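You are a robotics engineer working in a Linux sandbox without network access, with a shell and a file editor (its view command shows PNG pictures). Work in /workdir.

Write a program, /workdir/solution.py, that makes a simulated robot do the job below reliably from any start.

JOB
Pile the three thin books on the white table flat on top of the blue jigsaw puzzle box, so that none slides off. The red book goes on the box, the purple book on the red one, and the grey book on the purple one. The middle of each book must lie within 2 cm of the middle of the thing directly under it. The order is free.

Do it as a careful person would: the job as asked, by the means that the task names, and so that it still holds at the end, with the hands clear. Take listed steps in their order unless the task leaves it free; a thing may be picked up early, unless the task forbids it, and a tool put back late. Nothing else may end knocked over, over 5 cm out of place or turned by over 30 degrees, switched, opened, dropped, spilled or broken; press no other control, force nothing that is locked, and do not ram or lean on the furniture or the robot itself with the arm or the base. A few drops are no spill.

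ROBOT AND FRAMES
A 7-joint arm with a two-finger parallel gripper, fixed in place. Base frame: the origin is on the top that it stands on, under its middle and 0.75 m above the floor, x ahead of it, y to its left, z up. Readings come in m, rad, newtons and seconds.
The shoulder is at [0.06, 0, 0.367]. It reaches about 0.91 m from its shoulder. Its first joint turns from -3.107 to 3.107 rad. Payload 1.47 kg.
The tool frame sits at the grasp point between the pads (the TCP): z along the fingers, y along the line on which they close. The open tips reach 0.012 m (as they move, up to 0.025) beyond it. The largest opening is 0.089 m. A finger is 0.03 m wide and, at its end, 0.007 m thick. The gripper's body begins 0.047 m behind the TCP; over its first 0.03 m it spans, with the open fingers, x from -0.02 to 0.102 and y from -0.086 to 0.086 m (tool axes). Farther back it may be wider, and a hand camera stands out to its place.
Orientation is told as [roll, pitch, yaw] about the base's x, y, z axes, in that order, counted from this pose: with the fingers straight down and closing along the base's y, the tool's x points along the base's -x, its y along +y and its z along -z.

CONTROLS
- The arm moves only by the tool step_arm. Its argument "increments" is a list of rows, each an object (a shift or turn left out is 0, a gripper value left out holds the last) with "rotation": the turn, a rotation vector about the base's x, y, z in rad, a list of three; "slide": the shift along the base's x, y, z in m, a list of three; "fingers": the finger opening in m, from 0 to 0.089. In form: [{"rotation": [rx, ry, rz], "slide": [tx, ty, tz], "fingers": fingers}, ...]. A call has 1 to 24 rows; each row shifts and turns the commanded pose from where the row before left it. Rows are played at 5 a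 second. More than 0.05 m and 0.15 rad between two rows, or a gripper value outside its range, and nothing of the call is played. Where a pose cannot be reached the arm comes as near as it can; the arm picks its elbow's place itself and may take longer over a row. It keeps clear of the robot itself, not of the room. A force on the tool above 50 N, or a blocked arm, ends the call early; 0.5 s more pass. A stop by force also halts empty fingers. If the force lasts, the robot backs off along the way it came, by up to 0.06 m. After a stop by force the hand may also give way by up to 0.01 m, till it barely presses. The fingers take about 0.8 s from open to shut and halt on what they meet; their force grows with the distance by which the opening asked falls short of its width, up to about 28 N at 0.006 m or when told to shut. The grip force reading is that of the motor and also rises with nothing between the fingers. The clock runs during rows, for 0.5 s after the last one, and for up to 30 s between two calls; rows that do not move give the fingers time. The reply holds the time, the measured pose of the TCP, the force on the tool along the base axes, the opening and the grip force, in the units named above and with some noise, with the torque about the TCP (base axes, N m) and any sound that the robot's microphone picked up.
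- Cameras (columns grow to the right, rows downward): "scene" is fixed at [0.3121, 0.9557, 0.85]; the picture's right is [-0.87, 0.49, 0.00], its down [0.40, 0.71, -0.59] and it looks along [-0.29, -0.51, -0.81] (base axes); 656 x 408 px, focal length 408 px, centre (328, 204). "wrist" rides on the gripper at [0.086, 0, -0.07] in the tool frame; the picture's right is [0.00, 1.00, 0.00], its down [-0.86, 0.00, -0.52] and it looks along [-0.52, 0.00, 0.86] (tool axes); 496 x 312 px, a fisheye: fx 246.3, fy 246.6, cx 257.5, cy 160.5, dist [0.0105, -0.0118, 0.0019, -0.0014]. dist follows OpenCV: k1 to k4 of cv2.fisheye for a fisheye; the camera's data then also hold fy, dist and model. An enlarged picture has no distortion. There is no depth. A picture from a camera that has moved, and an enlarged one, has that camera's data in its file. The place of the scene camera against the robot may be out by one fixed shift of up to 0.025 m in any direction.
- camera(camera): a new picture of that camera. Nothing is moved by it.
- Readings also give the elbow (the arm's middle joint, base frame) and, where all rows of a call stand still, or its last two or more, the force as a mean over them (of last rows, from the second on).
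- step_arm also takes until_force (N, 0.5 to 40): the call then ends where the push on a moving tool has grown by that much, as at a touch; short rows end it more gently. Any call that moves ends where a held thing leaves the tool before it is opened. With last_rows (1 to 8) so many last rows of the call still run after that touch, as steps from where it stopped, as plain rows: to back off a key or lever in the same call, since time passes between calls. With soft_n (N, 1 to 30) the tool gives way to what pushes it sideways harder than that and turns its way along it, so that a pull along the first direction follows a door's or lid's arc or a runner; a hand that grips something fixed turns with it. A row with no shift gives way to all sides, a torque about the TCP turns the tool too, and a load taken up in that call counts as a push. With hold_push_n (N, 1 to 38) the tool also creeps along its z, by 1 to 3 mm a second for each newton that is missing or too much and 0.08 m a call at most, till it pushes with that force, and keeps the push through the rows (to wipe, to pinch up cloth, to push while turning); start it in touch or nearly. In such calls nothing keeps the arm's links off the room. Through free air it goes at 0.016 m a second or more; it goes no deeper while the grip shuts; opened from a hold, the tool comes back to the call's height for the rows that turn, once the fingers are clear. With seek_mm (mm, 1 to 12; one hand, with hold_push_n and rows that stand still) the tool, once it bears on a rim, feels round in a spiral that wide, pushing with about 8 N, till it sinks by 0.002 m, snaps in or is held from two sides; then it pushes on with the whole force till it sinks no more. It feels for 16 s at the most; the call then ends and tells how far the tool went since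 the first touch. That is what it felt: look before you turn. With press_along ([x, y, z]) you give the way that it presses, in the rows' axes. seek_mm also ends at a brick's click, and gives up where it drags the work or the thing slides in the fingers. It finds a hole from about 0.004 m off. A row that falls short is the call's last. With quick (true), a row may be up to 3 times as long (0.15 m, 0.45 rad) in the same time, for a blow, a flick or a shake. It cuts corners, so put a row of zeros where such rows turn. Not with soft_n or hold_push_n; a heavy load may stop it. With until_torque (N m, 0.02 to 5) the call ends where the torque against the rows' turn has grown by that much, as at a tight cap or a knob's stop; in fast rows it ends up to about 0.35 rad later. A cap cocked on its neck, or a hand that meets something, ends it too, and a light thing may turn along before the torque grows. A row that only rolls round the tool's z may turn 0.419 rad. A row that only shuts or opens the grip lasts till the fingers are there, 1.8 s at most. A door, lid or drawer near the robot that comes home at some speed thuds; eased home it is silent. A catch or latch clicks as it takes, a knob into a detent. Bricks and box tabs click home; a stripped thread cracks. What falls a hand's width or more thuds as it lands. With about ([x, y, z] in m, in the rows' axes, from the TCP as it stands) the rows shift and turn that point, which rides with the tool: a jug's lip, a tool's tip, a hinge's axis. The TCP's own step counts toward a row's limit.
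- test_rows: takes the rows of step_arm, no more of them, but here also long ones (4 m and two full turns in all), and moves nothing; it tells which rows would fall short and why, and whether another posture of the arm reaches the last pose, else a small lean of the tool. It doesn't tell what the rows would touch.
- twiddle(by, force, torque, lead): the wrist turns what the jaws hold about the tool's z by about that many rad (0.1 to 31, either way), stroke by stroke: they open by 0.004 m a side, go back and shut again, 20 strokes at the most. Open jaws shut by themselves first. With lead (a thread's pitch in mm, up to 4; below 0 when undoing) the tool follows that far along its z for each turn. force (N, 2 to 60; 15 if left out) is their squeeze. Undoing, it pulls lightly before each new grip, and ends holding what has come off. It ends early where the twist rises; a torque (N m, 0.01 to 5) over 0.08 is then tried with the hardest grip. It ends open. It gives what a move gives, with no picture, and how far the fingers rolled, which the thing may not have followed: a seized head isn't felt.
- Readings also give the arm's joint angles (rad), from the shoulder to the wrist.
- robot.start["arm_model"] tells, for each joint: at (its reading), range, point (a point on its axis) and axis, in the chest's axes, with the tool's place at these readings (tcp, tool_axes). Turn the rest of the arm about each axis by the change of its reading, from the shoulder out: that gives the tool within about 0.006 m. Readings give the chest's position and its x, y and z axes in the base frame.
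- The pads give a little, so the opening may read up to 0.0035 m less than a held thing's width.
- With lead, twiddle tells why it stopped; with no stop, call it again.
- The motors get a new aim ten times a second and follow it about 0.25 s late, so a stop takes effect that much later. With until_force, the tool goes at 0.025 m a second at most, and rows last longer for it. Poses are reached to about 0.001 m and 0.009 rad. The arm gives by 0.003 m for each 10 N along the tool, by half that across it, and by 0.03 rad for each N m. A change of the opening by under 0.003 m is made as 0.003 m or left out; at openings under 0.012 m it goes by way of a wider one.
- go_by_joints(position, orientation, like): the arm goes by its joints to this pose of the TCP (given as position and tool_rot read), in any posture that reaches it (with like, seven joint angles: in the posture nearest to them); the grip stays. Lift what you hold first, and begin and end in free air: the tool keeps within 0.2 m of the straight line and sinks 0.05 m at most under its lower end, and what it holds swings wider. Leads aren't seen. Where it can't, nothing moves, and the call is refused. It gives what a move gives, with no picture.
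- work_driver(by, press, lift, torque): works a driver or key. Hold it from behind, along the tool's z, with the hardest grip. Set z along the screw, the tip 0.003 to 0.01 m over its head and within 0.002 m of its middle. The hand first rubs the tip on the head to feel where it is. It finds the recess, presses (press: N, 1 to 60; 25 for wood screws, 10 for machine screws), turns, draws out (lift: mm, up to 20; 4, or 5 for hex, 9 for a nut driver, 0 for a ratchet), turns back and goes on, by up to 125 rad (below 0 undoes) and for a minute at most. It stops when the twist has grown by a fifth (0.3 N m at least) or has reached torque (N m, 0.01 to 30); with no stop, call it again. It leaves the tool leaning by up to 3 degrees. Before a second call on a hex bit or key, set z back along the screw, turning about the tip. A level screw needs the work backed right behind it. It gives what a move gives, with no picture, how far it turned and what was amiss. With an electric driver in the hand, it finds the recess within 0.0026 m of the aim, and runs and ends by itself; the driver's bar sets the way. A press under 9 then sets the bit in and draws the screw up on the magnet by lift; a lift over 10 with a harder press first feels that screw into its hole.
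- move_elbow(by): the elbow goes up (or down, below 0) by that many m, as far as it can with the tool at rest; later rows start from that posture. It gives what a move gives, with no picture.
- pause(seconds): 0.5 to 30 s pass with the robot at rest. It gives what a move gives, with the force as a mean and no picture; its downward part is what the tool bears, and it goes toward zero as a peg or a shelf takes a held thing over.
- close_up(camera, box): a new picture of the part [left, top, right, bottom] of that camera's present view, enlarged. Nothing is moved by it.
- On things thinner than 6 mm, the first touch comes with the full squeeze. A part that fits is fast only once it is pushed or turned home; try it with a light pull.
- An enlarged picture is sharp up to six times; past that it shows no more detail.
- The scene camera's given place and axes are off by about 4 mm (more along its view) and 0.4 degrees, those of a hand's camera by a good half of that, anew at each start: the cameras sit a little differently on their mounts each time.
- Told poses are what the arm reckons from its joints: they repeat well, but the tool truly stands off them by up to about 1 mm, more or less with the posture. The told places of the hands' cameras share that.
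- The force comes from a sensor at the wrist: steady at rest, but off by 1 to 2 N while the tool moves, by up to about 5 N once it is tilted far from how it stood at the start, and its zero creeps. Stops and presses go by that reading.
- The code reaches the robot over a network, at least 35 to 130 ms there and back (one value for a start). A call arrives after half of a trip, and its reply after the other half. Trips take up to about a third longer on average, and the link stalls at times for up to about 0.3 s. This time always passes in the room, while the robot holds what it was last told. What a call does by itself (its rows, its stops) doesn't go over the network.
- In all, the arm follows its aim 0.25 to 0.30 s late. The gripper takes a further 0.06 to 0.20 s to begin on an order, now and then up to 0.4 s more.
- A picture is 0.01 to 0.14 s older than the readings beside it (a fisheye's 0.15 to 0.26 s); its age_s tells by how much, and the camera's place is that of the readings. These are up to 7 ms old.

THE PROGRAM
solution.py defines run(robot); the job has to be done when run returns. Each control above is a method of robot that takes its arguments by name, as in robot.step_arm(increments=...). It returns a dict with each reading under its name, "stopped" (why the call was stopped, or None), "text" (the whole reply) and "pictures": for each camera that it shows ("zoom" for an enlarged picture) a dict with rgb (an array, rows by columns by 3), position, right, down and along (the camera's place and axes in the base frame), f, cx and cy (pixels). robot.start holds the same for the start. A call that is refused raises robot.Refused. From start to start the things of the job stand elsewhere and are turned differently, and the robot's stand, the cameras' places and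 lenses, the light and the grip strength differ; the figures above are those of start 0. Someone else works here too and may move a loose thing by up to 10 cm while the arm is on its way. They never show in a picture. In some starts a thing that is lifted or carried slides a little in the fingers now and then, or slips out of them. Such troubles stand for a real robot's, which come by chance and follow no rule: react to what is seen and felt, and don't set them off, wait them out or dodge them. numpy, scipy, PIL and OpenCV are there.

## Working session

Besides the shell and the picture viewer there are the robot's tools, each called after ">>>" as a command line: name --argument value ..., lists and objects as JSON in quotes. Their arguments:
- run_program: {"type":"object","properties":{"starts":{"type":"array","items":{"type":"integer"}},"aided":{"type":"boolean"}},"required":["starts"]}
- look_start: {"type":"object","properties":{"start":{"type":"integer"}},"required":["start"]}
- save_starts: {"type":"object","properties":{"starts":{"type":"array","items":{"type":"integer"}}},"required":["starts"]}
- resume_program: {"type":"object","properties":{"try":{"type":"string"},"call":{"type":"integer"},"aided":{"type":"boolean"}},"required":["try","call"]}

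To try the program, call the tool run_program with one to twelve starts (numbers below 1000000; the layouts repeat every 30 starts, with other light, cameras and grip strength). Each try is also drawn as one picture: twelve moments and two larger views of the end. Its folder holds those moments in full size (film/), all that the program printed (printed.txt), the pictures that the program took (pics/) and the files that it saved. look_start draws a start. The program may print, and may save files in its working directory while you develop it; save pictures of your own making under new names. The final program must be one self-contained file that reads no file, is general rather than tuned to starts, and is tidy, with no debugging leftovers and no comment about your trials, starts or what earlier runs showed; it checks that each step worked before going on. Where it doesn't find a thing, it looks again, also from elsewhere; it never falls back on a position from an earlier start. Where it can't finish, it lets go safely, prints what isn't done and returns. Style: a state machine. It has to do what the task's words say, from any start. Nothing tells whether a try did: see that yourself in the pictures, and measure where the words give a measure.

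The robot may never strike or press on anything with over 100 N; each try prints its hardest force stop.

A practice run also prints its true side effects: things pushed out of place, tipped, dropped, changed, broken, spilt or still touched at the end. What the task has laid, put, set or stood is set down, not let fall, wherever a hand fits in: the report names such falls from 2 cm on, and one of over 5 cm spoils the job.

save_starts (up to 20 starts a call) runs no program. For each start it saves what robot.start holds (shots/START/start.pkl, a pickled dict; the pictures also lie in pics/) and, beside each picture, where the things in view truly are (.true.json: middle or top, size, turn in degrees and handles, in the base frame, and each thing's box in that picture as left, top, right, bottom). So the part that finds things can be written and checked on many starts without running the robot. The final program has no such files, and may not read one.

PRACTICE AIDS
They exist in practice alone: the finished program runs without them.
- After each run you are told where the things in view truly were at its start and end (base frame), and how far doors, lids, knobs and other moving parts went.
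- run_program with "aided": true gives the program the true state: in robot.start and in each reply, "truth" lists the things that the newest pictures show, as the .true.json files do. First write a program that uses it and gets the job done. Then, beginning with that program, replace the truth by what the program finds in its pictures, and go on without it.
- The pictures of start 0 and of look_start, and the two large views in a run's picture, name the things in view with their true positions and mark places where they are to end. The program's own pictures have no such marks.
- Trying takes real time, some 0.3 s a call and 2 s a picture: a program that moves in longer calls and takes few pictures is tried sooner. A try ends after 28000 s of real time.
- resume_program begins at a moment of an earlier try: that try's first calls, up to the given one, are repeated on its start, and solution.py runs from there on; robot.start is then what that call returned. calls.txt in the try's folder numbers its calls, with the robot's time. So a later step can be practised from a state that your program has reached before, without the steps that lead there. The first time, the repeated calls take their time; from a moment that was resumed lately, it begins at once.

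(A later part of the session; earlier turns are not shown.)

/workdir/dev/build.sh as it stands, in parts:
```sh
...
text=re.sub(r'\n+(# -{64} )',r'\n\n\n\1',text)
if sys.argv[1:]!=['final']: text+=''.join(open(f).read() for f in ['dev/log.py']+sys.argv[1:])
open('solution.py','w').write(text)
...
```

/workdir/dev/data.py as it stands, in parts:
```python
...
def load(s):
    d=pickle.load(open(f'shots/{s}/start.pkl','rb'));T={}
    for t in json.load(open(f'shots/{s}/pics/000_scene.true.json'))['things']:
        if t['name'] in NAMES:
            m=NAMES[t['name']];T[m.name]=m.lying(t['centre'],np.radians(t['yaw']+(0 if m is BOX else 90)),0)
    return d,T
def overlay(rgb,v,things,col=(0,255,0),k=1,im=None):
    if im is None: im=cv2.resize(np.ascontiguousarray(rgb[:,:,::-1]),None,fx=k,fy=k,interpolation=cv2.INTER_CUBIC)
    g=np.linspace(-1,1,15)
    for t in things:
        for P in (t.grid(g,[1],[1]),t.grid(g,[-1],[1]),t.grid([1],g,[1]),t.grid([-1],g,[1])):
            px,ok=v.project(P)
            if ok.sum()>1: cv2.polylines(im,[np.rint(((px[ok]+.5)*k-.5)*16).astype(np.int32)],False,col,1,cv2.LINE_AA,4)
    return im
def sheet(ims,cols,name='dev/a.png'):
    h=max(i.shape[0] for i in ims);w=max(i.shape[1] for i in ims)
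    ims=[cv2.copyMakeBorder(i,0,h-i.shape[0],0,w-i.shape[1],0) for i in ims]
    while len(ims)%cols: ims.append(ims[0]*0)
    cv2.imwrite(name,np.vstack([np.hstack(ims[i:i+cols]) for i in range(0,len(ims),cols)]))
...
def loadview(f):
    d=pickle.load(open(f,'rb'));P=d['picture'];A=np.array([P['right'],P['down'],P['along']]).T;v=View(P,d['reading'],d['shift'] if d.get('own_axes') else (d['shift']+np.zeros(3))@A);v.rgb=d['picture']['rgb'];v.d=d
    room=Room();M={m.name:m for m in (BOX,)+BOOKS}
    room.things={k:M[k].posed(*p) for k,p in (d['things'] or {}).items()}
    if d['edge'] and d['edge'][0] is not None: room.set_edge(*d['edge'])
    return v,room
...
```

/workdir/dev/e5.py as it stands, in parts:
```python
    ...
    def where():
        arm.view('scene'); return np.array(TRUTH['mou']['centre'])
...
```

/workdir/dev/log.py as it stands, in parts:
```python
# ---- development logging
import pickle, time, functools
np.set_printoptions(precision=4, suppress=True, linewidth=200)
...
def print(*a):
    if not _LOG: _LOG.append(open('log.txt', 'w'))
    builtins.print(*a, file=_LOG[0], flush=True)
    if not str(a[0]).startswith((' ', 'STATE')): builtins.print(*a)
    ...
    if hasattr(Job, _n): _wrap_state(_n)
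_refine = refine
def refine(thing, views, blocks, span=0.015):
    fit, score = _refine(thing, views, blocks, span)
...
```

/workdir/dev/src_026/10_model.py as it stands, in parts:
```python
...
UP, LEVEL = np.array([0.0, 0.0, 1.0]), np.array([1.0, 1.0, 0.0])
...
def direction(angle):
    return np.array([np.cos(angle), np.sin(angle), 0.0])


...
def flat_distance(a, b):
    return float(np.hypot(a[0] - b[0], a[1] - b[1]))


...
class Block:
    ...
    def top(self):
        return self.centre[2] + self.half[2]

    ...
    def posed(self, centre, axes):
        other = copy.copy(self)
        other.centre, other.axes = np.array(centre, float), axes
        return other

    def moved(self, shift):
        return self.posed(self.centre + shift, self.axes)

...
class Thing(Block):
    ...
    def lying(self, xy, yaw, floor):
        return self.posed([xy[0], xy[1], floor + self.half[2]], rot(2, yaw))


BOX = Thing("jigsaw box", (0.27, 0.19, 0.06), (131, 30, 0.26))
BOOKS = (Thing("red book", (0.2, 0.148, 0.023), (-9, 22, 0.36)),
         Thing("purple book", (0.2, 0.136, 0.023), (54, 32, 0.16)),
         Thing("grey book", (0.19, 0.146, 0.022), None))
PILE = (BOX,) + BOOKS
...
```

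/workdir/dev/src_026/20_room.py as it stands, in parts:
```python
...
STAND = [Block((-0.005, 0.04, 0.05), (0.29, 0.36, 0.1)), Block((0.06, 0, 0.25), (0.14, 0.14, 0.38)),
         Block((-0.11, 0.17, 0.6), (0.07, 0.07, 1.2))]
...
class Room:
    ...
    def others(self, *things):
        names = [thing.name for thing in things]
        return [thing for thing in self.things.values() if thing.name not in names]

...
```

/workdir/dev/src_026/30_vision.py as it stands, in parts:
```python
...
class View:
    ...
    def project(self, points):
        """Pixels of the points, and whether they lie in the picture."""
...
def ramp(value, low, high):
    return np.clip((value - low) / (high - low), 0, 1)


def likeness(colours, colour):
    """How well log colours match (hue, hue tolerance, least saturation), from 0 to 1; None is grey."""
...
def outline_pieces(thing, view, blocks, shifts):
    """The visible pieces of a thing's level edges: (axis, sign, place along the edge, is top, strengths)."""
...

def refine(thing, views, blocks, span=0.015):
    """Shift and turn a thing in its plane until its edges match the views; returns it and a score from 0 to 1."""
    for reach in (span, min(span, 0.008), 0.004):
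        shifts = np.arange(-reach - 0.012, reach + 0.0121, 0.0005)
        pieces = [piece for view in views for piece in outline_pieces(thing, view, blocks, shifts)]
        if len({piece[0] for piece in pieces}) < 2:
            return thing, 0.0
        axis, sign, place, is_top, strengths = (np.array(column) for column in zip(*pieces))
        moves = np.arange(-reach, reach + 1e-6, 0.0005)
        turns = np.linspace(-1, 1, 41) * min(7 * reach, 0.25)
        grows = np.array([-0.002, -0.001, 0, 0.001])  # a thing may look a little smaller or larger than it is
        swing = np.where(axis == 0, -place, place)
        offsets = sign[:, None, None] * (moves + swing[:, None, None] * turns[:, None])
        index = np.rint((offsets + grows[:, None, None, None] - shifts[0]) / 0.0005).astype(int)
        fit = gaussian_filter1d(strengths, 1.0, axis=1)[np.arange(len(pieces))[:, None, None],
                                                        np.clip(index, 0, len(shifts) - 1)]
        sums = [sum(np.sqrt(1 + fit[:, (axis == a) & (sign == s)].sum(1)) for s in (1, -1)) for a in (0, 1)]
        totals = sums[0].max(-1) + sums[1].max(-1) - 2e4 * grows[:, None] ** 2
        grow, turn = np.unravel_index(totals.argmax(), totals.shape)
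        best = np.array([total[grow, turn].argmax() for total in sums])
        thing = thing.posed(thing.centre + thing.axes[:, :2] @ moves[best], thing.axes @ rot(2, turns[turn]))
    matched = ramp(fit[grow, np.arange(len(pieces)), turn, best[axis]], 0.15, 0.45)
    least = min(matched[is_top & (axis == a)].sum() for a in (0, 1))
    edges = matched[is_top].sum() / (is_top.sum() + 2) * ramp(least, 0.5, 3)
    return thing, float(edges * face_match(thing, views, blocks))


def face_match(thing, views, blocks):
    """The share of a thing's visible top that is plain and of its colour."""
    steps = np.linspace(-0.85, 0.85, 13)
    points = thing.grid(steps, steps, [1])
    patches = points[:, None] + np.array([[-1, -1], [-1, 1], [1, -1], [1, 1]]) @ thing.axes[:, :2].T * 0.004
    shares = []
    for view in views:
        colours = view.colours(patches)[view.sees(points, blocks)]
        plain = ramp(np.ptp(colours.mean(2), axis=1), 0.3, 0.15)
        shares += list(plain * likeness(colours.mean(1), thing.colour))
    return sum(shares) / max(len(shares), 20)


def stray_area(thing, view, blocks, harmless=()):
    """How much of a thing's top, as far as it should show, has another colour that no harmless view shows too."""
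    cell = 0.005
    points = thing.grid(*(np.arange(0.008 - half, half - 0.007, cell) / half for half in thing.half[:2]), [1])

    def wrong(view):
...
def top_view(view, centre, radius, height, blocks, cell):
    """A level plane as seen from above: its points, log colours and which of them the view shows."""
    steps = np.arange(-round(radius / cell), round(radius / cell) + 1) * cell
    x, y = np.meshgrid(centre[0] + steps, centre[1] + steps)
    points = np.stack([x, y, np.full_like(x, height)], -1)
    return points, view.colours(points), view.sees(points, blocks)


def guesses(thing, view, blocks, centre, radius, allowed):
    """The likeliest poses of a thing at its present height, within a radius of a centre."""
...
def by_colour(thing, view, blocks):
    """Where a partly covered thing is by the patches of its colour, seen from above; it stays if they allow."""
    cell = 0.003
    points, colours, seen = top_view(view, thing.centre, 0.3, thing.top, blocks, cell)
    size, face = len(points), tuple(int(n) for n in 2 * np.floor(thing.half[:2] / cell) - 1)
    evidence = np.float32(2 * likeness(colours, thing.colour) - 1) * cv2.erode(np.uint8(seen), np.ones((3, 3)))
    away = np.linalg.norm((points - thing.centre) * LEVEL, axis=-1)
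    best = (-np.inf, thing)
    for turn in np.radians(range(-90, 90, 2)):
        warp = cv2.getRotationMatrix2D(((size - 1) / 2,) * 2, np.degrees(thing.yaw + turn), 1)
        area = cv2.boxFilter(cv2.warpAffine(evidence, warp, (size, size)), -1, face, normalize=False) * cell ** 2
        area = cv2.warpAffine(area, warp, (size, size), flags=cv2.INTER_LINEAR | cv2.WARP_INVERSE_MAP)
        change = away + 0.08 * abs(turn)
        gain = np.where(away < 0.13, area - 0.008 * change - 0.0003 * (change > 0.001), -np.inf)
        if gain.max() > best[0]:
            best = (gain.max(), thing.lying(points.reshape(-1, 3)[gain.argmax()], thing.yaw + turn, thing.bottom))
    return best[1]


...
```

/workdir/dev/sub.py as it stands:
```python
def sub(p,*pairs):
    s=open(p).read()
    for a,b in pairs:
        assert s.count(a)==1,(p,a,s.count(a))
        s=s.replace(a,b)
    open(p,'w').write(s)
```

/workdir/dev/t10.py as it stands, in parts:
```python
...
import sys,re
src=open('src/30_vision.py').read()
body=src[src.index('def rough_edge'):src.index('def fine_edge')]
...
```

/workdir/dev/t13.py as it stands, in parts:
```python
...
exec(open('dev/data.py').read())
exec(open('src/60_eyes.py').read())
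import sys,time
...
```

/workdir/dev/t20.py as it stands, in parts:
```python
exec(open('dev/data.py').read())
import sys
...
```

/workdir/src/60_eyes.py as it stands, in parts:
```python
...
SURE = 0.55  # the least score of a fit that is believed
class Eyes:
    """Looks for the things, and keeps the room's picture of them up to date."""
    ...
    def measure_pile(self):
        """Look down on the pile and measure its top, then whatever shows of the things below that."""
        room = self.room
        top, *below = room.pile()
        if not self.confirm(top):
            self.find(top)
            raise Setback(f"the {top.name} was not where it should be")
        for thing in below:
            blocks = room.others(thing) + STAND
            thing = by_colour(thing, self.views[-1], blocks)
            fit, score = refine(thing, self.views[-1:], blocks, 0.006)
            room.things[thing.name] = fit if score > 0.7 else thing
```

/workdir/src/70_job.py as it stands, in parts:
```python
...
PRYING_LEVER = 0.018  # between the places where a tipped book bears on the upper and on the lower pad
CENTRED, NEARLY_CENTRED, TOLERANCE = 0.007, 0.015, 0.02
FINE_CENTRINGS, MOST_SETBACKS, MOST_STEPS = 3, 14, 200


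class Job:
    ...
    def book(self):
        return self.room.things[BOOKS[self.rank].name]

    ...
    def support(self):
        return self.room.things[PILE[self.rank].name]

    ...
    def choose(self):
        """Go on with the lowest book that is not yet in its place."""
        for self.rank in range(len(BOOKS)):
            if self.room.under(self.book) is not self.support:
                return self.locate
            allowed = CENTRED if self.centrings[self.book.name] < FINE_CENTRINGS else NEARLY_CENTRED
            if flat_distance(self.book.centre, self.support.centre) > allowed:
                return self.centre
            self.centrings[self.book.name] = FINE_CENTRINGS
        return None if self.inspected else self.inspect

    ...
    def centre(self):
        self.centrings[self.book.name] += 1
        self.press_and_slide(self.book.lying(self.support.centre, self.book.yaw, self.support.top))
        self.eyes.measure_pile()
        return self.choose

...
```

View /workdir/dev/a.png

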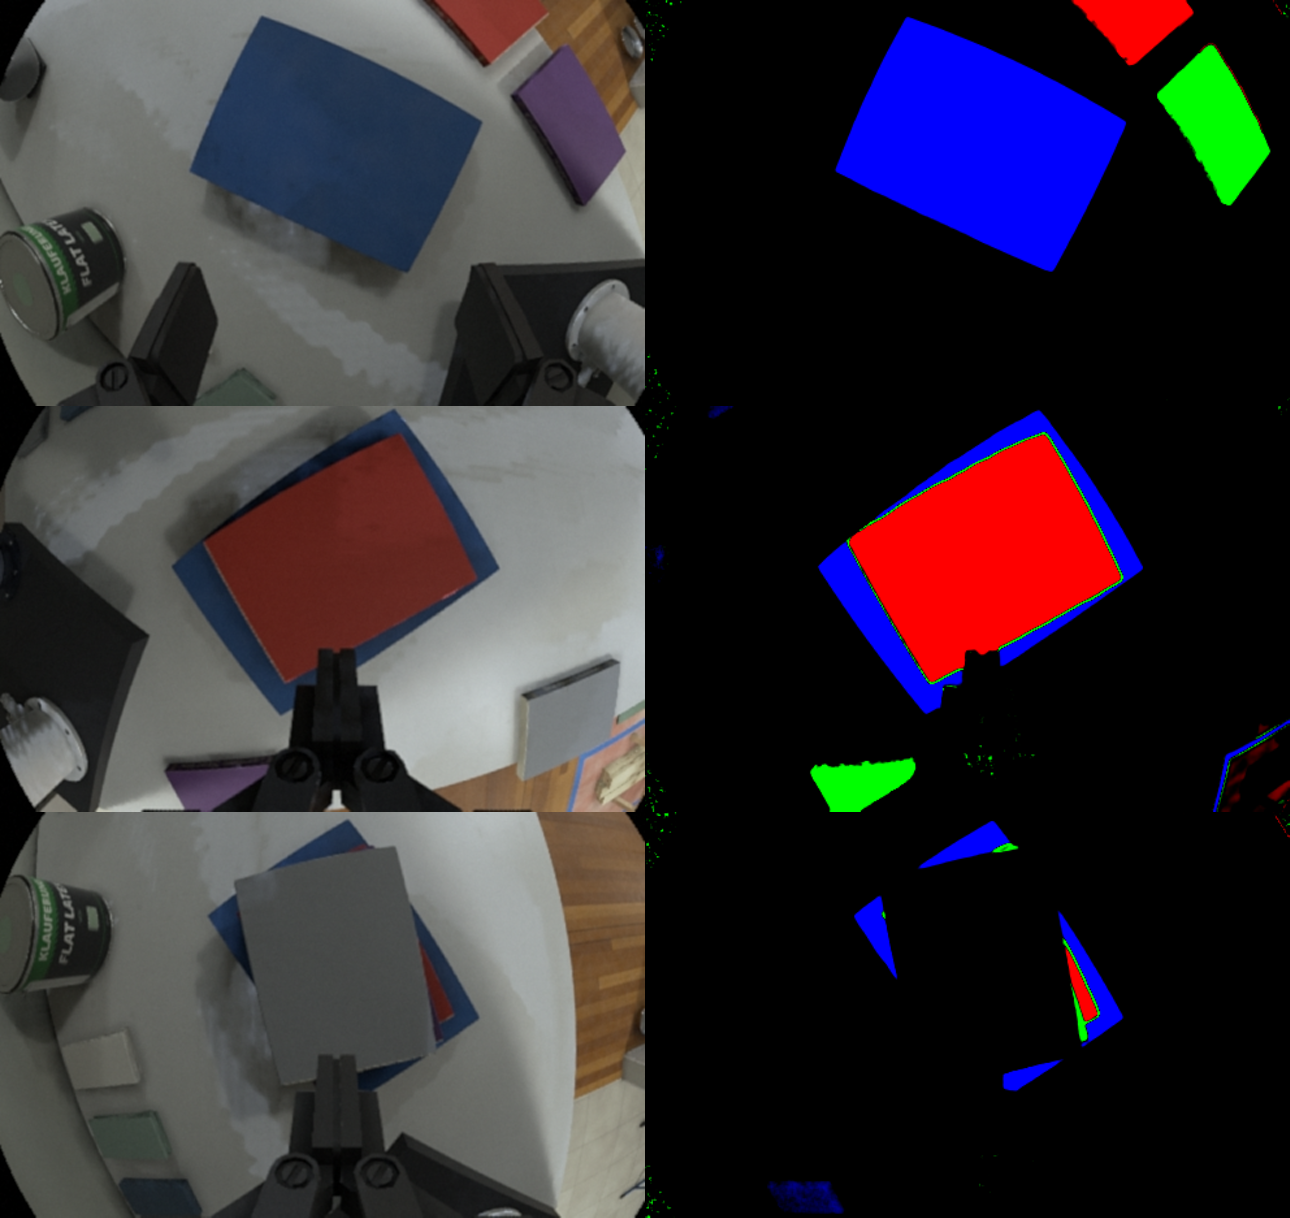

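```bash
cd /workdir; cat > dev/t21.py <<'E'
# collects views of the pile: (file, top name, {name: pose measured when it was on top})
exec(open('dev/data.py').read())
out=[]
for d in sorted(glob.glob('runs/02[1678]_start*')):
    if d.endswith('026_start64'): continue
    known={}
    for f in sorted(glob.glob(d+'/view*.pkl')):
        dd=pickle.load(open(f,'rb'))
        if dd['camera']!='wrist' or not dd['things'] or BOX.name not in dd['things']: continue
        v,room=loadview(f)
        pile=room.pile(); top=pile[0]
        if flat_distance(v.eye,top.centre)>0.07 or v.eye[2]<top.top+0.22:
            if len(pile)==1: known[BOX.name]=top
            continue
        fit,sc=refine(top,[v],room.others(top)+STAND,0.025)
        if sc<0.6: continue
        known[top.name]=fit
        if len(pile)>1 and all(t.name in known for t in pile): out.append((f,[(t.name,known[t.name].centre,known[t.name].axes) for t in pile]))
pickle.dump(out,open('dev/piles.pkl','wb'));print(len(out))
E
OMP_NUM_THREADS=1 python3 dev/t21.py
cat > dev/t22.py <<'E'
exec(open('dev/data.py').read())
import sys
M={m.name:m for m in PILE}
def by_colour2(thing, view, blocks, up=3, down=-1):
    cell = 0.003
    points, colours, seen = top_view(view, thing.centre, 0.3, thing.top, blocks, cell)
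    size, face = len(points), 2 * np.rint(thing.half[:2] / cell).astype(int)
    like, seen = np.float32(likeness(colours, thing.colour)), cv2.erode(np.uint8(seen), np.ones((3, 3)))
    away = np.linalg.norm((points - thing.centre) * LEVEL, axis=-1)
    best = (-np.inf, thing)
    for turn in np.radians(range(-90, 90, 2)):
        warp = cv2.getRotationMatrix2D(((size - 1) / 2,) * 2, np.degrees(thing.yaw + turn), 1)
        area = sum(cv2.boxFilter(cv2.warpAffine(evidence * seen, warp, (size, size)), -1, tuple((face + grow).tolist()), normalize=False) for evidence, grow in ((like, up), (like - 1, down))) * cell ** 2
        area = cv2.warpAffine(area, warp, (size, size), flags=cv2.INTER_LINEAR | cv2.WARP_INVERSE_MAP)
        change = away + 0.08 * abs(turn)
        gain = np.where(away < 0.13, area - 0.008 * change - 0.0003 * (change > 0.001), -np.inf)
        if gain.max() > best[0]:
            best = (gain.max(), thing.lying(points.reshape(-1, 3)[gain.argmax()], thing.yaw + turn, thing.bottom))
    return best[1]
data=pickle.load(open('dev/piles.pkl','rb'))[int(sys.argv[1])::4]
rng=np.random.default_rng(0);rows=[]
fm=face_match
for f,pile in data:
    v,room=loadview(f)
    for n,c,a in pile: room.things[n]=M[n].posed(c,a)
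    for k,(n,c,a) in enumerate(pile[1:]):
        t=room.things[n];blocks=room.others(t)+STAND
        for off in (0,0.02):
            g=t.moved(off*direction(rng.uniform(0,7)))
            row=[off,k,PILE.index(M[n])]
            for fn in (by_colour,by_colour2,lambda *a:by_colour2(*a,1,-1)):
                h=fn(g,v,blocks)
                face_match=lambda *a:1.0
                fit,e=refine(h,[v],blocks,0.006)
                row+=[flat_distance(h.centre,c),flat_distance(fit.centre,c),e,fm(fit,[v],blocks)]
            rows.append(row)
np.save(f'dev/t22_{sys.argv[1]}.npy',rows)
E
(OMP_NUM_THREADS=1 python3 dev/t22.py 0 & OMP_NUM_THREADS=1 python3 dev/t22.py 1; wait)
cat > dev/t23.py <<'E'
import numpy as np
np.set_printoptions(precision=1,suppress=True,linewidth=200)
R=np.r_[np.load('dev/t22_0.npy'),np.load('dev/t22_1.npy')]
for off in (0,0.02):
  for sel,name in ((R[:,2]==0,'box'),(R[:,2]>0,'books')):
    r=R[(R[:,0]==off)&sel];print('off',off,name,len(r))
    for i,nm in enumerate(('old','+3-1','+1-1')):
        h,f,e,m=r[:,3+4*i:7+4*i].T
        P=lambda x:np.percentile(x*1000,[50,75,90,97,100])
        print('  ',nm,'colour',P(h),'now',P(np.where(e*m>.7,f,h)),'e>.7',P(np.where(e>.7,f,h)),'e>.5',P(np.where(e>.5,f,h)),(e>.5).mean().round(2))
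E
python3 dev/t23.py
```

```text
275
off 0 box 138
   old colour [0.  0.  0.  3.  8.5] now [0.  0.  0.7 3.  8.5] e>.7 [0.5 0.7 1.1 1.8 6.7] e>.5 [0.5 0.7 1.1 1.8 3.3] 0.91
   +3-1 colour [0.  0.  0.  0.  6.7] now [0.  0.  0.7 1.5 6.7] e>.7 [0.5 0.7 1.1 1.6 3.4] e>.5 [0.5 0.7 1.1 1.8 3.4] 0.91
   +1-1 colour [0.  0.  0.  0.  6.7] now [0.  0.  0.6 1.1 6.7] e>.7 [0.5 0.7 1.1 1.6 3.4] e>.5 [0.5 0.7 1.1 1.8 3.4] 0.91
off 0 books 150
   old colour [ 0.   0.   3.  45.3 70. ] now [ 0.   0.   3.1 45.3 70. ] e>.7 [ 0.   0.5  3.1 45.3 70. ] e>.5 [ 0.   0.7  3.  45.3 70. ] 0.22
   +3-1 colour [ 0.   0.   0.  45.7 61.8] now [ 0.   0.   1.1 45.7 61.8] e>.7 [ 0.   0.   2.4 45.7 61.8] e>.5 [ 0.   0.5  2.4 45.7 61.8] 0.23
   +1-1 colour [ 0.   0.   0.  45.8 70.3] now [ 0.   0.   1.1 45.8 70.3] e>.7 [ 0.   0.   2.4 45.8 70.3] e>.5 [ 0.   0.5  2.4 45.8 70.3] 0.23
off 0.02 box 138
   old colour [ 1.8  2.6  3.7  9.2 20. ] now [ 1.6  2.4  3.5  9.2 20. ] e>.7 [ 0.5  1.   1.8  4.2 20. ] e>.5 [ 0.5  0.9  1.6  2.9 20. ] 0.92
   +3-1 colour [ 1.9  3.   5.5  8.  20. ] now [ 1.7  2.7  4.9  8.  20. ] e>.7 [ 0.5  0.9  2.2  7.7 20. ] e>.5 [ 0.5  0.9  1.6  7.7 20. ] 0.92
   +1-1 colour [ 1.8  2.5  3.7  6.  19.5] now [ 1.5  2.3  3.5  6.  19.5] e>.7 [ 0.5  1.   2.   5.  19.5] e>.5 [ 0.5  0.9  1.7  5.  19.5] 0.92
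off 0.02 books 150
   old colour [ 4.8 12.7 20.  45.9 76. ] now [ 4.8 12.7 20.  45.9 76. ] e>.7 [ 4.5 12.7 20.  45.9 76. ] e>.5 [ 4.5 12.7 20.  45.9 76. ] 0.23
   +3-1 colour [ 4.3 10.5 20.  46.3 71.6] now [ 4.  10.5 20.  46.3 71.6] e>.7 [ 3.7 10.5 20.  46.3 71.6] e>.5 [ 3.7 10.5 20.  46.3 71.6] 0.22
   +1-1 colour [ 2.7 11.3 20.  45.4 71.7] now [ 2.8 11.3 20.  45.4 71.7] e>.7 [ 2.7 11.3 20.  45.4 71.7] e>.5 [ 2.7 11.3 20.  45.4 71.7] 0.22
```

```bash
cd /workdir; cat > dev/t24.py <<'E'
exec(open('dev/data.py').read())
D=pickle.load(open('dev/piles.pkl','rb'))
for s in (0,1):
    R=np.load(f'dev/t22_{s}.npy');i=0
    for f,pile in D[s::4]:
        for n,c,a in pile[1:]:
            r=R[i];i+=2
            if r[7]>0.004 or r[3]>0.004: print(f,n,[(m[:3],np.round(cc[:2],3).tolist()) for m,cc,_ in pile],np.round(r[[3,7,11]]*1000))
E
python3 dev/t24.py
```

```text
runs/021_start56/view055.pkl purple book [('gre', [0.36, 0.388]), ('pur', [0.359, 0.37]), ('red', [0.313, 0.384]), ('jig', [0.309, 0.386])] [58. 52. 52.]
runs/021_start56/view055.pkl red book [('gre', [0.36, 0.388]), ('pur', [0.359, 0.37]), ('red', [0.313, 0.384]), ('jig', [0.309, 0.386])] [42. 45. 45.]
runs/026_start212/view052.pkl purple book [('gre', [0.223, 0.408]), ('pur', [0.269, 0.347]), ('red', [0.23, 0.407]), ('jig', [0.228, 0.407])] [70. 62. 70.]
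runs/027_start228/view063.pkl purple book [('gre', [0.448, -0.221]), ('pur', [0.403, -0.247]), ('red', [0.4, -0.245]), ('jig', [0.4, -0.241])] [4. 0. 0.]
runs/027_start229/view063.pkl purple book [('gre', [0.388, 0.544]), ('pur', [0.393, 0.522]), ('red', [0.406, 0.564]), ('jig', [0.405, 0.561])] [44. 39. 38.]
runs/028_start231/view056.pkl purple book [('gre', [0.178, 0.323]), ('pur', [0.2, 0.322]), ('red', [0.166, 0.351]), ('jig', [0.162, 0.351])] [53. 47. 49.]
runs/028_start231/view056.pkl red book [('gre', [0.178, 0.323]), ('pur', [0.2, 0.322]), ('red', [0.166, 0.351]), ('jig', [0.162, 0.351])] [36. 36. 36.]
runs/028_start235/view032.pkl jigsaw box [('red', [0.264, 0.378]), ('jig', [0.263, 0.376])] [6. 0. 0.]
runs/028_start244/view055.pkl jigsaw box [('gre', [0.54, -0.214]), ('pur', [0.562, -0.264]), ('red', [0.557, -0.261]), ('jig', [0.553, -0.262])] [0. 7. 7.]
runs/021_start48/view048.pkl red book [('pur', [0.374, -0.167]), ('red', [0.406, -0.241]), ('jig', [0.4, -0.241])] [0. 7. 7.]
runs/021_start56/view058.pkl purple book [('gre', [0.302, 0.384]), ('pur', [0.359, 0.37]), ('red', [0.313, 0.384]), ('jig', [0.309, 0.386])] [39. 39. 39.]
runs/026_start212/view053.pkl purple book [('gre', [0.223, 0.408]), ('pur', [0.269, 0.347]), ('red', [0.23, 0.407]), ('jig', [0.228, 0.407])] [70. 62. 70.]
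runs/027_start229/view066.pkl purple book [('gre', [0.405, 0.566]), ('pur', [0.393, 0.522]), ('red', [0.406, 0.564]), ('jig', [0.405, 0.561])] [36. 28. 28.]
runs/028_start231/view060.pkl purple book [('gre', [0.164, 0.355]), ('pur', [0.2, 0.322]), ('red', [0.166, 0.351]), ('jig', [0.162, 0.351])] [47. 47. 47.]
runs/028_start234/view036.pkl jigsaw box [('pur', [0.358, 0.284]), ('red', [0.329, 0.321]), ('jig', [0.325, 0.322])] [0. 7. 7.]
runs/028_start235/view023.pkl jigsaw box [('red', [0.32, 0.352]), ('jig', [0.263, 0.376])] [8. 0. 0.]
runs/028_start235/view042.pkl red book [('pur', [0.306, 0.357]), ('red', [0.264, 0.378]), ('jig', [0.263, 0.376])] [6. 0. 0.]
runs/028_start235/view042.pkl jigsaw box [('pur', [0.306, 0.357]), ('red', [0.264, 0.378]), ('jig', [0.263, 0.376])] [7. 0. 0.]
runs/028_start236/view036.pkl red book [('pur', [0.347, 0.395]), ('red', [0.308, 0.388]), ('jig', [0.309, 0.385])] [7. 0. 0.]
runs/028_start236/view036.pkl jigsaw box [('pur', [0.347, 0.395]), ('red', [0.308, 0.388]), ('jig', [0.309, 0.385])] [6. 0. 0.]
runs/028_start238/view043.pkl jigsaw box [('pur', [0.37, 0.623]), ('red', [0.328, 0.643]), ('jig', [0.324, 0.642])] [0. 4. 0.]
```

```bash
cd /workdir; python3 - <<'E'
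exec(open('dev/sub.py').read())
sub('src/30_vision.py',
('''def refine(thing, views, blocks, span=0.015):
    """Shift and turn a thing in its plane until its edges match the views; returns it and a score from 0 to 1."""
''','''def match_edges(thing, views, blocks, span):
    """Shift and turn a thing in its plane until its edges match the views; returns it and a score from 0 to 1."""
'''),
('''    edges = matched[is_top].sum() / (is_top.sum() + 2) * ramp(least, 0.5, 3)
    return thing, float(edges * face_match(thing, views, blocks))
''','''    return thing, float(matched[is_top].sum() / (is_top.sum() + 2) * ramp(least, 0.5, 3))
'''),
('''    return sum(shares) / max(len(shares), 20)
''','''    return sum(shares) / max(len(shares), 20)


def refine(thing, views, blocks, span):
    """An uncovered thing, matched to the views, and a score from 0 to 1 for its edges and its top together."""
    fit, score = match_edges(thing, views, blocks, span)
    return fit, score * face_match(fit, views, blocks)
'''),
('''    size, face = len(points), tuple(int(n) for n in 2 * np.floor(thing.half[:2] / cell) - 1)
    evidence = np.float32(2 * likeness(colours, thing.colour) - 1) * cv2.erode(np.uint8(seen), np.ones((3, 3)))
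''','''    size, face = len(points), 2 * np.rint(thing.half[:2] / cell).astype(int)
    like, seen = np.float32(likeness(colours, thing.colour)), cv2.erode(np.uint8(seen), np.ones((3, 3)))
    pro_and_con = ((like * seen, (face + 1).tolist()), ((like - 1) * seen, (face - 1).tolist()))
'''),
('''        area = cv2.boxFilter(cv2.warpAffine(evidence, warp, (size, size)), -1, face, normalize=False) * cell ** 2
''','''        area = sum(cv2.boxFilter(cv2.warpAffine(evidence, warp, (size, size)), -1, window, normalize=False)
                   for evidence, window in pro_and_con) * cell ** 2
'''))
sub('src/60_eyes.py',
('''            thing = by_colour(thing, self.views[-1], blocks)
            fit, score = refine(thing, self.views[-1:], blocks, 0.006)
            room.things[thing.name] = fit if score > 0.7 else thing''',
'''            guess = by_colour(thing, self.views[-1], blocks)
            fit, score = match_edges(guess, self.views[-1:], blocks, 0.006)
            if score > SURE:
                room.things[thing.name] = fit
            elif flat_distance(guess.centre, thing.centre) > 0.009:  # colour alone is no finer than that
                room.things[thing.name] = guess'''))
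sub('src/70_job.py',
('''CENTRED, NEARLY_CENTRED, TOLERANCE = 0.007, 0.015, 0.02
FINE_CENTRINGS, MOST_SETBACKS, MOST_STEPS = 3, 14, 200
''','''CENTRED, NEARLY_CENTRED, TOLERANCE = 0.007, 0.015, 0.02
CENTRINGS = 3  # so many slides aim for each of these in turn
MOST_SETBACKS, MOST_STEPS = 14, 200
'''),
('''            allowed = CENTRED if self.centrings[self.book.name] < FINE_CENTRINGS else NEARLY_CENTRED
            if flat_distance(self.book.centre, self.support.centre) > allowed:
                return self.centre
            self.centrings[self.book.name] = FINE_CENTRINGS
''','''            done = self.centrings[self.book.name]
            allowed = (CENTRED, NEARLY_CENTRED, TOLERANCE)[min(done // CENTRINGS, 2)]
            if flat_distance(self.book.centre, self.support.centre) > allowed:
                return self.centre
            self.centrings[self.book.name] = max(done, CENTRINGS)
'''))
sub('dev/log.py',('''_refine = refine
def refine(thing, views, blocks, span=0.015):''','''_match = match_edges
def match_edges(thing, views, blocks, span):
    fit, score = _match(thing, views, blocks, span)
    if sys._getframe(1).f_code.co_name == 'measure_pile': print('        edges %s -> %s %.1f score %.2f moved %.0f' % (thing.name[:3], np.round(fit.centre, 3), np.degrees(fit.yaw), score, 1000 * flat_distance(fit.centre, thing.centre)))
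    return fit, score
_refine = refine
def refine(thing, views, blocks, span):'''),('import pickle, time, functools','import pickle, time, functools, sys'))
E
grep -n "refine(" src/*.py; dev/build.sh; awk 'length>120' src/*.py
cat > dev/t25.py <<'E'
# replay of the pile measurements of a run, with the present code
exec(open('dev/data.py').read())
for f in ('src/50_arm.py','src/60_eyes.py'): exec(open(f).read())
import sys
for d in sys.argv[1:]:
    kept=None
    for f in sorted(glob.glob(d+'/view*.pkl')):
        dd=pickle.load(open(f,'rb'))
        if dd['camera']!='wrist' or dd['state'] not in ('lay','centre','inspect'): continue
        v,room=loadview(f)
        if v.eye[2]<0.27: continue
        top=room.pile()[0]
        for t in room.pile()[1:]:
            if kept and t.name in kept: room.things[t.name]=kept[t.name]
        eyes=Eyes(None,room); eyes.look_down=lambda p:(eyes.views.append(v),v)[1]
        eyes.measure_pile(); kept={t.name:t for t in room.pile()}
        print(f[-11:],dd['state'],' '.join('%s%s'%(t.name[:3],t.centre[:2]) for t in room.pile()[::-1]))
E
OMP_NUM_THREADS=1 python3 dev/t25.py runs/028_start235 runs/028_start236 runs/028_start244 runs/028_start234
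```

```text
src/30_vision.py:161:def refine(thing, views, blocks, span):
src/60_eyes.py:39:        found = [refine(guess, [view], blocks, 0.025)
src/60_eyes.py:51:                    fit, score = refine(room.settled(fit, overlap), [view], room.others(thing) + STAND, span)
src/60_eyes.py:58:        fit, score = refine(guess, [view], self.room.others(guess) + STAND, 0.025)
src/60_eyes.py:126:            fits = [(*refine(thing, [view], self.room.others(thing) + STAND, span), thing)
src/60_eyes.py:138:        score = refine(thing, [view], blocks, 0.006)[1]
src/60_eyes.py:153:        pile, covers = room.pile(), [refine(book, [view], STAND, 0.025)[0] for book in but]
view023.pkl lay jig[0.261 0.378] red[0.32  0.352]
view026.pkl centre jig[0.264 0.376] red[0.264 0.385]
view029.pkl centre jig[0.264 0.376] red[0.264 0.384]
view032.pkl centre jig[0.263 0.376] red[0.264 0.378]
view042.pkl lay jig[0.262 0.377] red[0.263 0.38 ] pur[0.306 0.357]
view045.pkl centre jig[0.264 0.376] red[0.263 0.38 ] pur[0.26  0.379]
view055.pkl lay jig[0.263 0.378] red[0.263 0.38 ] pur[0.26  0.379] gre[0.289 0.357]
view058.pkl centre jig[0.264 0.376] red[0.263 0.38 ] pur[0.26  0.379] gre[0.259 0.386]
view023.pkl lay jig[0.307 0.385] red[0.372 0.385]
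view026.pkl centre jig[0.309 0.385] red[0.308 0.388]
view036.pkl lay jig[0.308 0.385] red[0.304 0.388] pur[0.347 0.395]
view039.pkl centre jig[0.309 0.386] red[0.304 0.388] pur[0.302 0.385]
view049.pkl lay jig[0.308 0.386] red[0.304 0.388] pur[0.302 0.385] gre[0.339 0.383]
view052.pkl centre jig[0.309 0.385] red[0.304 0.388] pur[0.301 0.386] gre[0.296 0.381]
view053.pkl inspect jig[0.309 0.385] red[0.304 0.388] pur[0.301 0.386] gre[0.296 0.381]
view023.pkl lay jig[ 0.555 -0.259] red[ 0.613 -0.177]
view026.pkl centre jig[ 0.553 -0.261] red[ 0.558 -0.254]
view029.pkl centre jig[ 0.553 -0.261] red[ 0.557 -0.261]
view039.pkl lay jig[ 0.554 -0.259] red[ 0.557 -0.259] pur[ 0.529 -0.174]
view042.pkl centre jig[ 0.553 -0.261] red[ 0.558 -0.261] pur[ 0.551 -0.26 ]
view045.pkl centre jig[ 0.553 -0.261] red[ 0.558 -0.261] pur[ 0.562 -0.264]
view055.pkl lay jig[ 0.553 -0.26 ] red[ 0.558 -0.261] pur[ 0.562 -0.262] gre[ 0.54  -0.214]
view058.pkl centre jig[ 0.554 -0.261] red[ 0.558 -0.261] pur[ 0.562 -0.262] gre[ 0.565 -0.263]
view059.pkl inspect jig[ 0.554 -0.261] red[ 0.558 -0.261] pur[ 0.562 -0.262] gre[ 0.565 -0.263]
view023.pkl lay jig[0.326 0.32 ] red[0.375 0.279]
view026.pkl centre jig[0.324 0.321] red[0.329 0.321]
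view036.pkl lay jig[0.326 0.32 ] red[0.33  0.321] pur[0.358 0.284]
view039.pkl centre jig[0.325 0.321] red[0.33  0.322] pur[0.331 0.321]
view058.pkl lay jig[0.326 0.321] red[0.33  0.322] pur[0.331 0.321] gre[0.345 0.282]
view061.pkl centre jig[0.325 0.321] red[0.33  0.322] pur[0.331 0.321] gre[0.33  0.317]
view062.pkl inspect jig[0.325 0.321] red[0.33  0.322] pur[0.331 0.321] gre[0.33  0.317]
```

```bash
cd /workdir; cat > dev/t26.py <<'E'
import glob,re,numpy as np,collections
S=collections.defaultdict(list)
for d in sorted(glob.glob('runs/02[1678]_start*')):
    L=open(d+'/log.txt').read().split('\n');state=''
    for i,l in enumerate(L):
        if l.startswith('STATE'): state=l.split()[1]
        m=re.match(r'\s+picture (\d+) wrist',l)
        if m and 'pause' in L[i-1]:
            r=re.match(r'\s+refine (\w+) span 0.025 -> \[(.*)\] (\S+) score (\S+) moved (\d+)',L[i+1])
            if r and int(r[5])<12:
                z=float(r[2].split()[2]); S[r[1],z>0.05].append((float(r[4]),d[5:],int(m[1]),state))
for k,v in sorted(S.items()):
    v.sort(); print(k,len(v),np.percentile([x[0] for x in v],[1,5,25,50]).round(2))
    seen=collections.Counter();o=[]
    for x in v:
        seen[x[1]]+=1
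        if seen[x[1]]<3: o.append(x)
    print('   ',o[:8])
E
python3 dev/t26.py
```

```text
('gre', False) 172 [0.19 0.31 0.76 0.84]
    [(0.0, '021_start64', 17, 'survey'), (0.0, '021_start64', 20, 'survey'), (0.27, '026_start64', 86, 'review'), (0.28, '026_start64', 181, 'review'), (0.64, '028_start244', 11, 'survey'), (0.68, '028_start239', 11, 'survey'), (0.68, '028_start239', 40, 'locate'), (0.71, '026_start221', 11, 'survey')]
('gre', True) 124 [0.32 0.54 0.84 0.9 ]
    [(0.3, '026_start219', 52, 'centre'), (0.32, '026_start216', 59, 'centre'), (0.33, '028_start239', 52, 'centre'), (0.36, '028_start234', 61, 'centre'), (0.42, '028_start237', 59, 'centre'), (0.45, '028_start240', 62, 'centre'), (0.54, '026_start220', 52, 'centre'), (0.54, '028_start235', 70, 'review')]
('jig', False) 40 [0.53 0.94 0.94 0.95]
    [(0.27, '027_start64', 11, 'survey'), (0.93, '027_start225', 24, 'review'), (0.94, '021_start44', 20, 'review'), (0.94, '026_start216', 20, 'review'), (0.94, '027_start226', 20, 'review'), (0.94, '027_start230', 20, 'review'), (0.94, '027_start64', 22, 'review'), (0.94, '028_start231', 20, 'review')]
('pur', False) 181 [0.82 0.83 0.89 0.93]
    [(0.75, '026_start220', 7, 'survey'), (0.81, '028_start239', 7, 'survey'), (0.82, '021_start60', 7, 'survey'), (0.82, '026_start216', 18, 'review'), (0.82, '027_start64', 49, 'locate'), (0.82, '028_start231', 18, 'review'), (0.82, '028_start231', 34, 'locate'), (0.82, '028_start235', 7, 'survey')]
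('pur', True) 74 [0.32 0.44 0.86 0.9 ]
    [(0.32, '028_start231', 46, 'centre'), (0.32, '028_start234', 39, 'centre'), (0.35, '027_start229', 53, 'centre'), (0.44, '021_start56', 45, 'centre'), (0.44, '026_start212', 39, 'centre'), (0.47, '026_start211', 50, 'centre'), (0.61, '028_start233', 39, 'centre'), (0.76, '026_start220', 39, 'centre')]
('red', False) 243 [0.86 0.93 0.94 0.94]
    [(0.74, '028_start234', 14, 'locate'), (0.84, '021_start48', 18, 'slide'), (0.85, '028_start244', 18, 'slide'), (0.87, '021_start48', 14, 'locate'), (0.87, '028_start234', 18, 'slide'), (0.88, '026_start211', 18, 'slide'), (0.88, '027_start226', 21, 'locate'), (0.9, '028_start233', 18, 'slide')]
('red', True) 138 [0.82 0.85 0.91 0.93]
    [(0.82, '021_start48', 26, 'centre'), (0.82, '026_start64', 142, 'review'), (0.82, '028_start244', 23, 'lay'), (0.84, '026_start64', 77, 'review'), (0.85, '028_start235', 32, 'centre'), (0.86, '026_start211', 34, 'centre'), (0.86, '027_start224', 26, 'centre'), (0.86, '028_start235', 29, 'centre')]
```

```bash
cd /workdir; cat > dev/t26.py <<'E'
import glob,re,numpy as np,collections
S=collections.defaultdict(list)
for d in sorted(glob.glob('runs/02[678]_start*')):
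    L=open(d+'/log.txt').read().split('\n');state=''
    for i,l in enumerate(L):
        if l.startswith('STATE'): state=l.split()[1]
        m=re.match(r'\s+picture (\d+) wrist',l)
        if m and 'pause' in L[i-1]:
            R=[];j=i+1
            while (r:=re.match(r'\s+refine (\w+) span (\S+) -> \[(.*)\] (\S+) score (\S+) moved (\d+)',L[j])):
                if not R or r[1]==R[0][1]: R.append(r)
                j+=1
            if R:
                b=max(R,key=lambda r:float(r[5])); c=np.array(b[3].split(),float)
                rival=max([float(r[5]) for r in R if np.hypot(*(np.array(r[3].split(),float)-c)[:2])>0.012]+[0])
                S[b[1],c[2]>0.05].append((float(b[5]),rival,d[5:],int(m[1]),state,float(R[0][5]),round((float(b[4])-float(R[0][4])+90)%180-90)))
for k,v in sorted(S.items()):
    v.sort(); print(k,len(v),np.percentile([x[0] for x in v],[1,5,25,50]).round(2))
    seen=collections.Counter();o=[]
    for x in v:
        seen[x[2]]+=1
        if seen[x[2]]<3: o.append(x)
    for x in o[:7]: print('   ',x)
E
python3 dev/t26.py
```

```text
('gre', np.False_) 161 [0.69 0.74 0.81 0.83]
    (0.65, 0.46, '028_start244', 11, 'survey', 0.64, 0)
    (0.68, 0.47, '028_start239', 11, 'survey', 0.68, 0)
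    (0.69, 0.41, '028_start239', 40, 'locate', 0.68, 0)
    (0.71, 0, '026_start221', 11, 'survey', 0.71, 0)
    (0.73, 0, '028_start235', 50, 'slide', 0.73, 0)
    (0.73, 0, '028_start237', 51, 'slide', 0.73, 0)
    (0.73, 0, '028_start244', 46, 'locate', 0.73, 0)
('gre', np.True_) 106 [0.61 0.63 0.86 0.9 ]
    (0.61, 0.47, '028_start235', 70, 'review', 0.54, 1)
    (0.61, 0.49, '028_start235', 84, 'review', 0.6, 0)
    (0.8, 0.02, '028_start231', 59, 'centre', 0.56, -2)
    (0.81, 0, '027_start228', 66, 'centre', 0.81, 0)
    (0.82, 0, '026_start217', 53, 'inspect', 0.82, 0)
    (0.83, 0, '026_start211', 68, 'inspect', 0.83, 0)
    (0.84, 0, '028_start231', 60, 'inspect', 0.84, 0)
('jig', np.False_) 45 [0.4  0.93 0.95 0.95]
    (0.39, 0, '026_start64', 10, 'survey', 0.39, 0)
    (0.41, 0, '027_start64', 10, 'survey', 0.41, 0)
    (0.93, 0, '027_start225', 24, 'review', 0.93, 0)
    (0.94, 0, '026_start216', 20, 'review', 0.94, 0)
    (0.94, 0, '027_start226', 20, 'review', 0.94, 0)
    (0.94, 0, '027_start230', 20, 'review', 0.94, 0)
    (0.94, 0, '027_start64', 22, 'review', 0.94, 0)
('pur', np.False_) 164 [0.82 0.83 0.89 0.93]
    (0.75, 0, '026_start220', 7, 'survey', 0.75, 0)
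    (0.81, 0, '028_start239', 7, 'survey', 0.81, 0)
    (0.82, 0, '026_start216', 18, 'review', 0.82, 0)
    (0.82, 0, '027_start64', 49, 'locate', 0.82, 0)
    (0.82, 0, '028_start231', 18, 'review', 0.82, 0)
    (0.82, 0, '028_start231', 34, 'locate', 0.82, 0)
    (0.82, 0, '028_start235', 7, 'survey', 0.82, 0)
('pur', np.True_) 65 [0.76 0.83 0.87 0.9 ]
    (0.76, 0, '026_start220', 39, 'centre', 0.76, 0)
    (0.76, 0, '028_start235', 45, 'centre', 0.76, 0)
    (0.81, 0, '028_start236', 39, 'centre', 0.81, 0)
    (0.83, 0, '027_start230', 43, 'lay', 0.83, 0)
    (0.84, 0, '028_start231', 46, 'centre', 0.32, -7)
    (0.85, 0, '027_start224', 54, 'centre', 0.85, 0)
    (0.85, 0.4, '026_start211', 50, 'centre', 0.47, -6)
('red', np.False_) 206 [0.87 0.93 0.94 0.94]
    (0.74, 0, '028_start234', 14, 'locate', 0.74, 0)
    (0.85, 0, '028_start244', 18, 'slide', 0.85, 0)
    (0.87, 0, '028_start234', 18, 'slide', 0.87, 0)
    (0.88, 0, '026_start211', 18, 'slide', 0.88, 0)
    (0.88, 0, '027_start226', 21, 'locate', 0.88, 0)
    (0.9, 0, '028_start233', 18, 'slide', 0.9, 0)
    (0.91, 0, '028_start244', 14, 'locate', 0.91, 0)
('red', np.True_) 122 [0.82 0.85 0.91 0.93]
    (0.82, 0, '026_start64', 142, 'review', 0.82, 0)
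    (0.82, 0, '028_start244', 23, 'lay', 0.82, 0)
    (0.84, 0, '026_start64', 77, 'review', 0.84, 0)
    (0.85, 0, '028_start235', 32, 'centre', 0.85, 0)
    (0.86, 0, '026_start211', 34, 'centre', 0.86, 0)
    (0.86, 0, '027_start224', 26, 'centre', 0.86, 0)
    (0.86, 0, '028_start235', 29, 'centre', 0.86, 0)
```

```bash
cd /workdir; cat > dev/t27.py <<'E'
exec(open('dev/data.py').read())
ims=[]
for d,n in (('028_start235',70),('028_start235',84),('028_start244',11),('028_start239',11),('026_start221',11),('028_start237',51)):
    v,room=loadview(f'runs/{d}/view{n:03d}.pkl')
    g=room.things.get('grey book')
    blocks=room.others(BOOKS[2])+STAND
    if g is None:
        g=max((refine(x,[v],blocks,0.025) for x in guesses(BOOKS[2],v,blocks,v.eye,0.14,room.in_work_area)),key=lambda f:f[1])[0]
    fit,e=match_edges(g,[v],blocks,0.025)
    im=overlay(v.rgb,v,[],k=1.3)
    sh=np.arange(-0.016,0.0161,0.0005)
    for ax,sg,pl,top,s in outline_pieces(fit,v,blocks,sh):
        p=fit.centre+sg*fit.axes[:,ax]*fit.half[ax]+pl*fit.axes[:,1-ax]+UP*fit.half[2]*(1 if top else -1)
        m=float(ramp(s[28:35].max(),0.15,0.45)); px=v.project(p[None])[0][0]*1.3
        cv2.circle(im,(int(px[0]),int(px[1])),2,(0,int(255*m),int(255*(1-m))),-1)
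    print(d,n,round(e,2),round(face_match(fit,[v],blocks),2))
    ims.append(im)
sheet(ims,2)
E
OMP_NUM_THREADS=1 python3 dev/t27.py
```

```text
028_start235 70 0.54 1.0
028_start235 84 0.6 1.0
028_start244 11 0.64 1.0
028_start239 11 0.66 1.0
026_start221 11 0.7 1.0
028_start237 51 0.73 1.0
```

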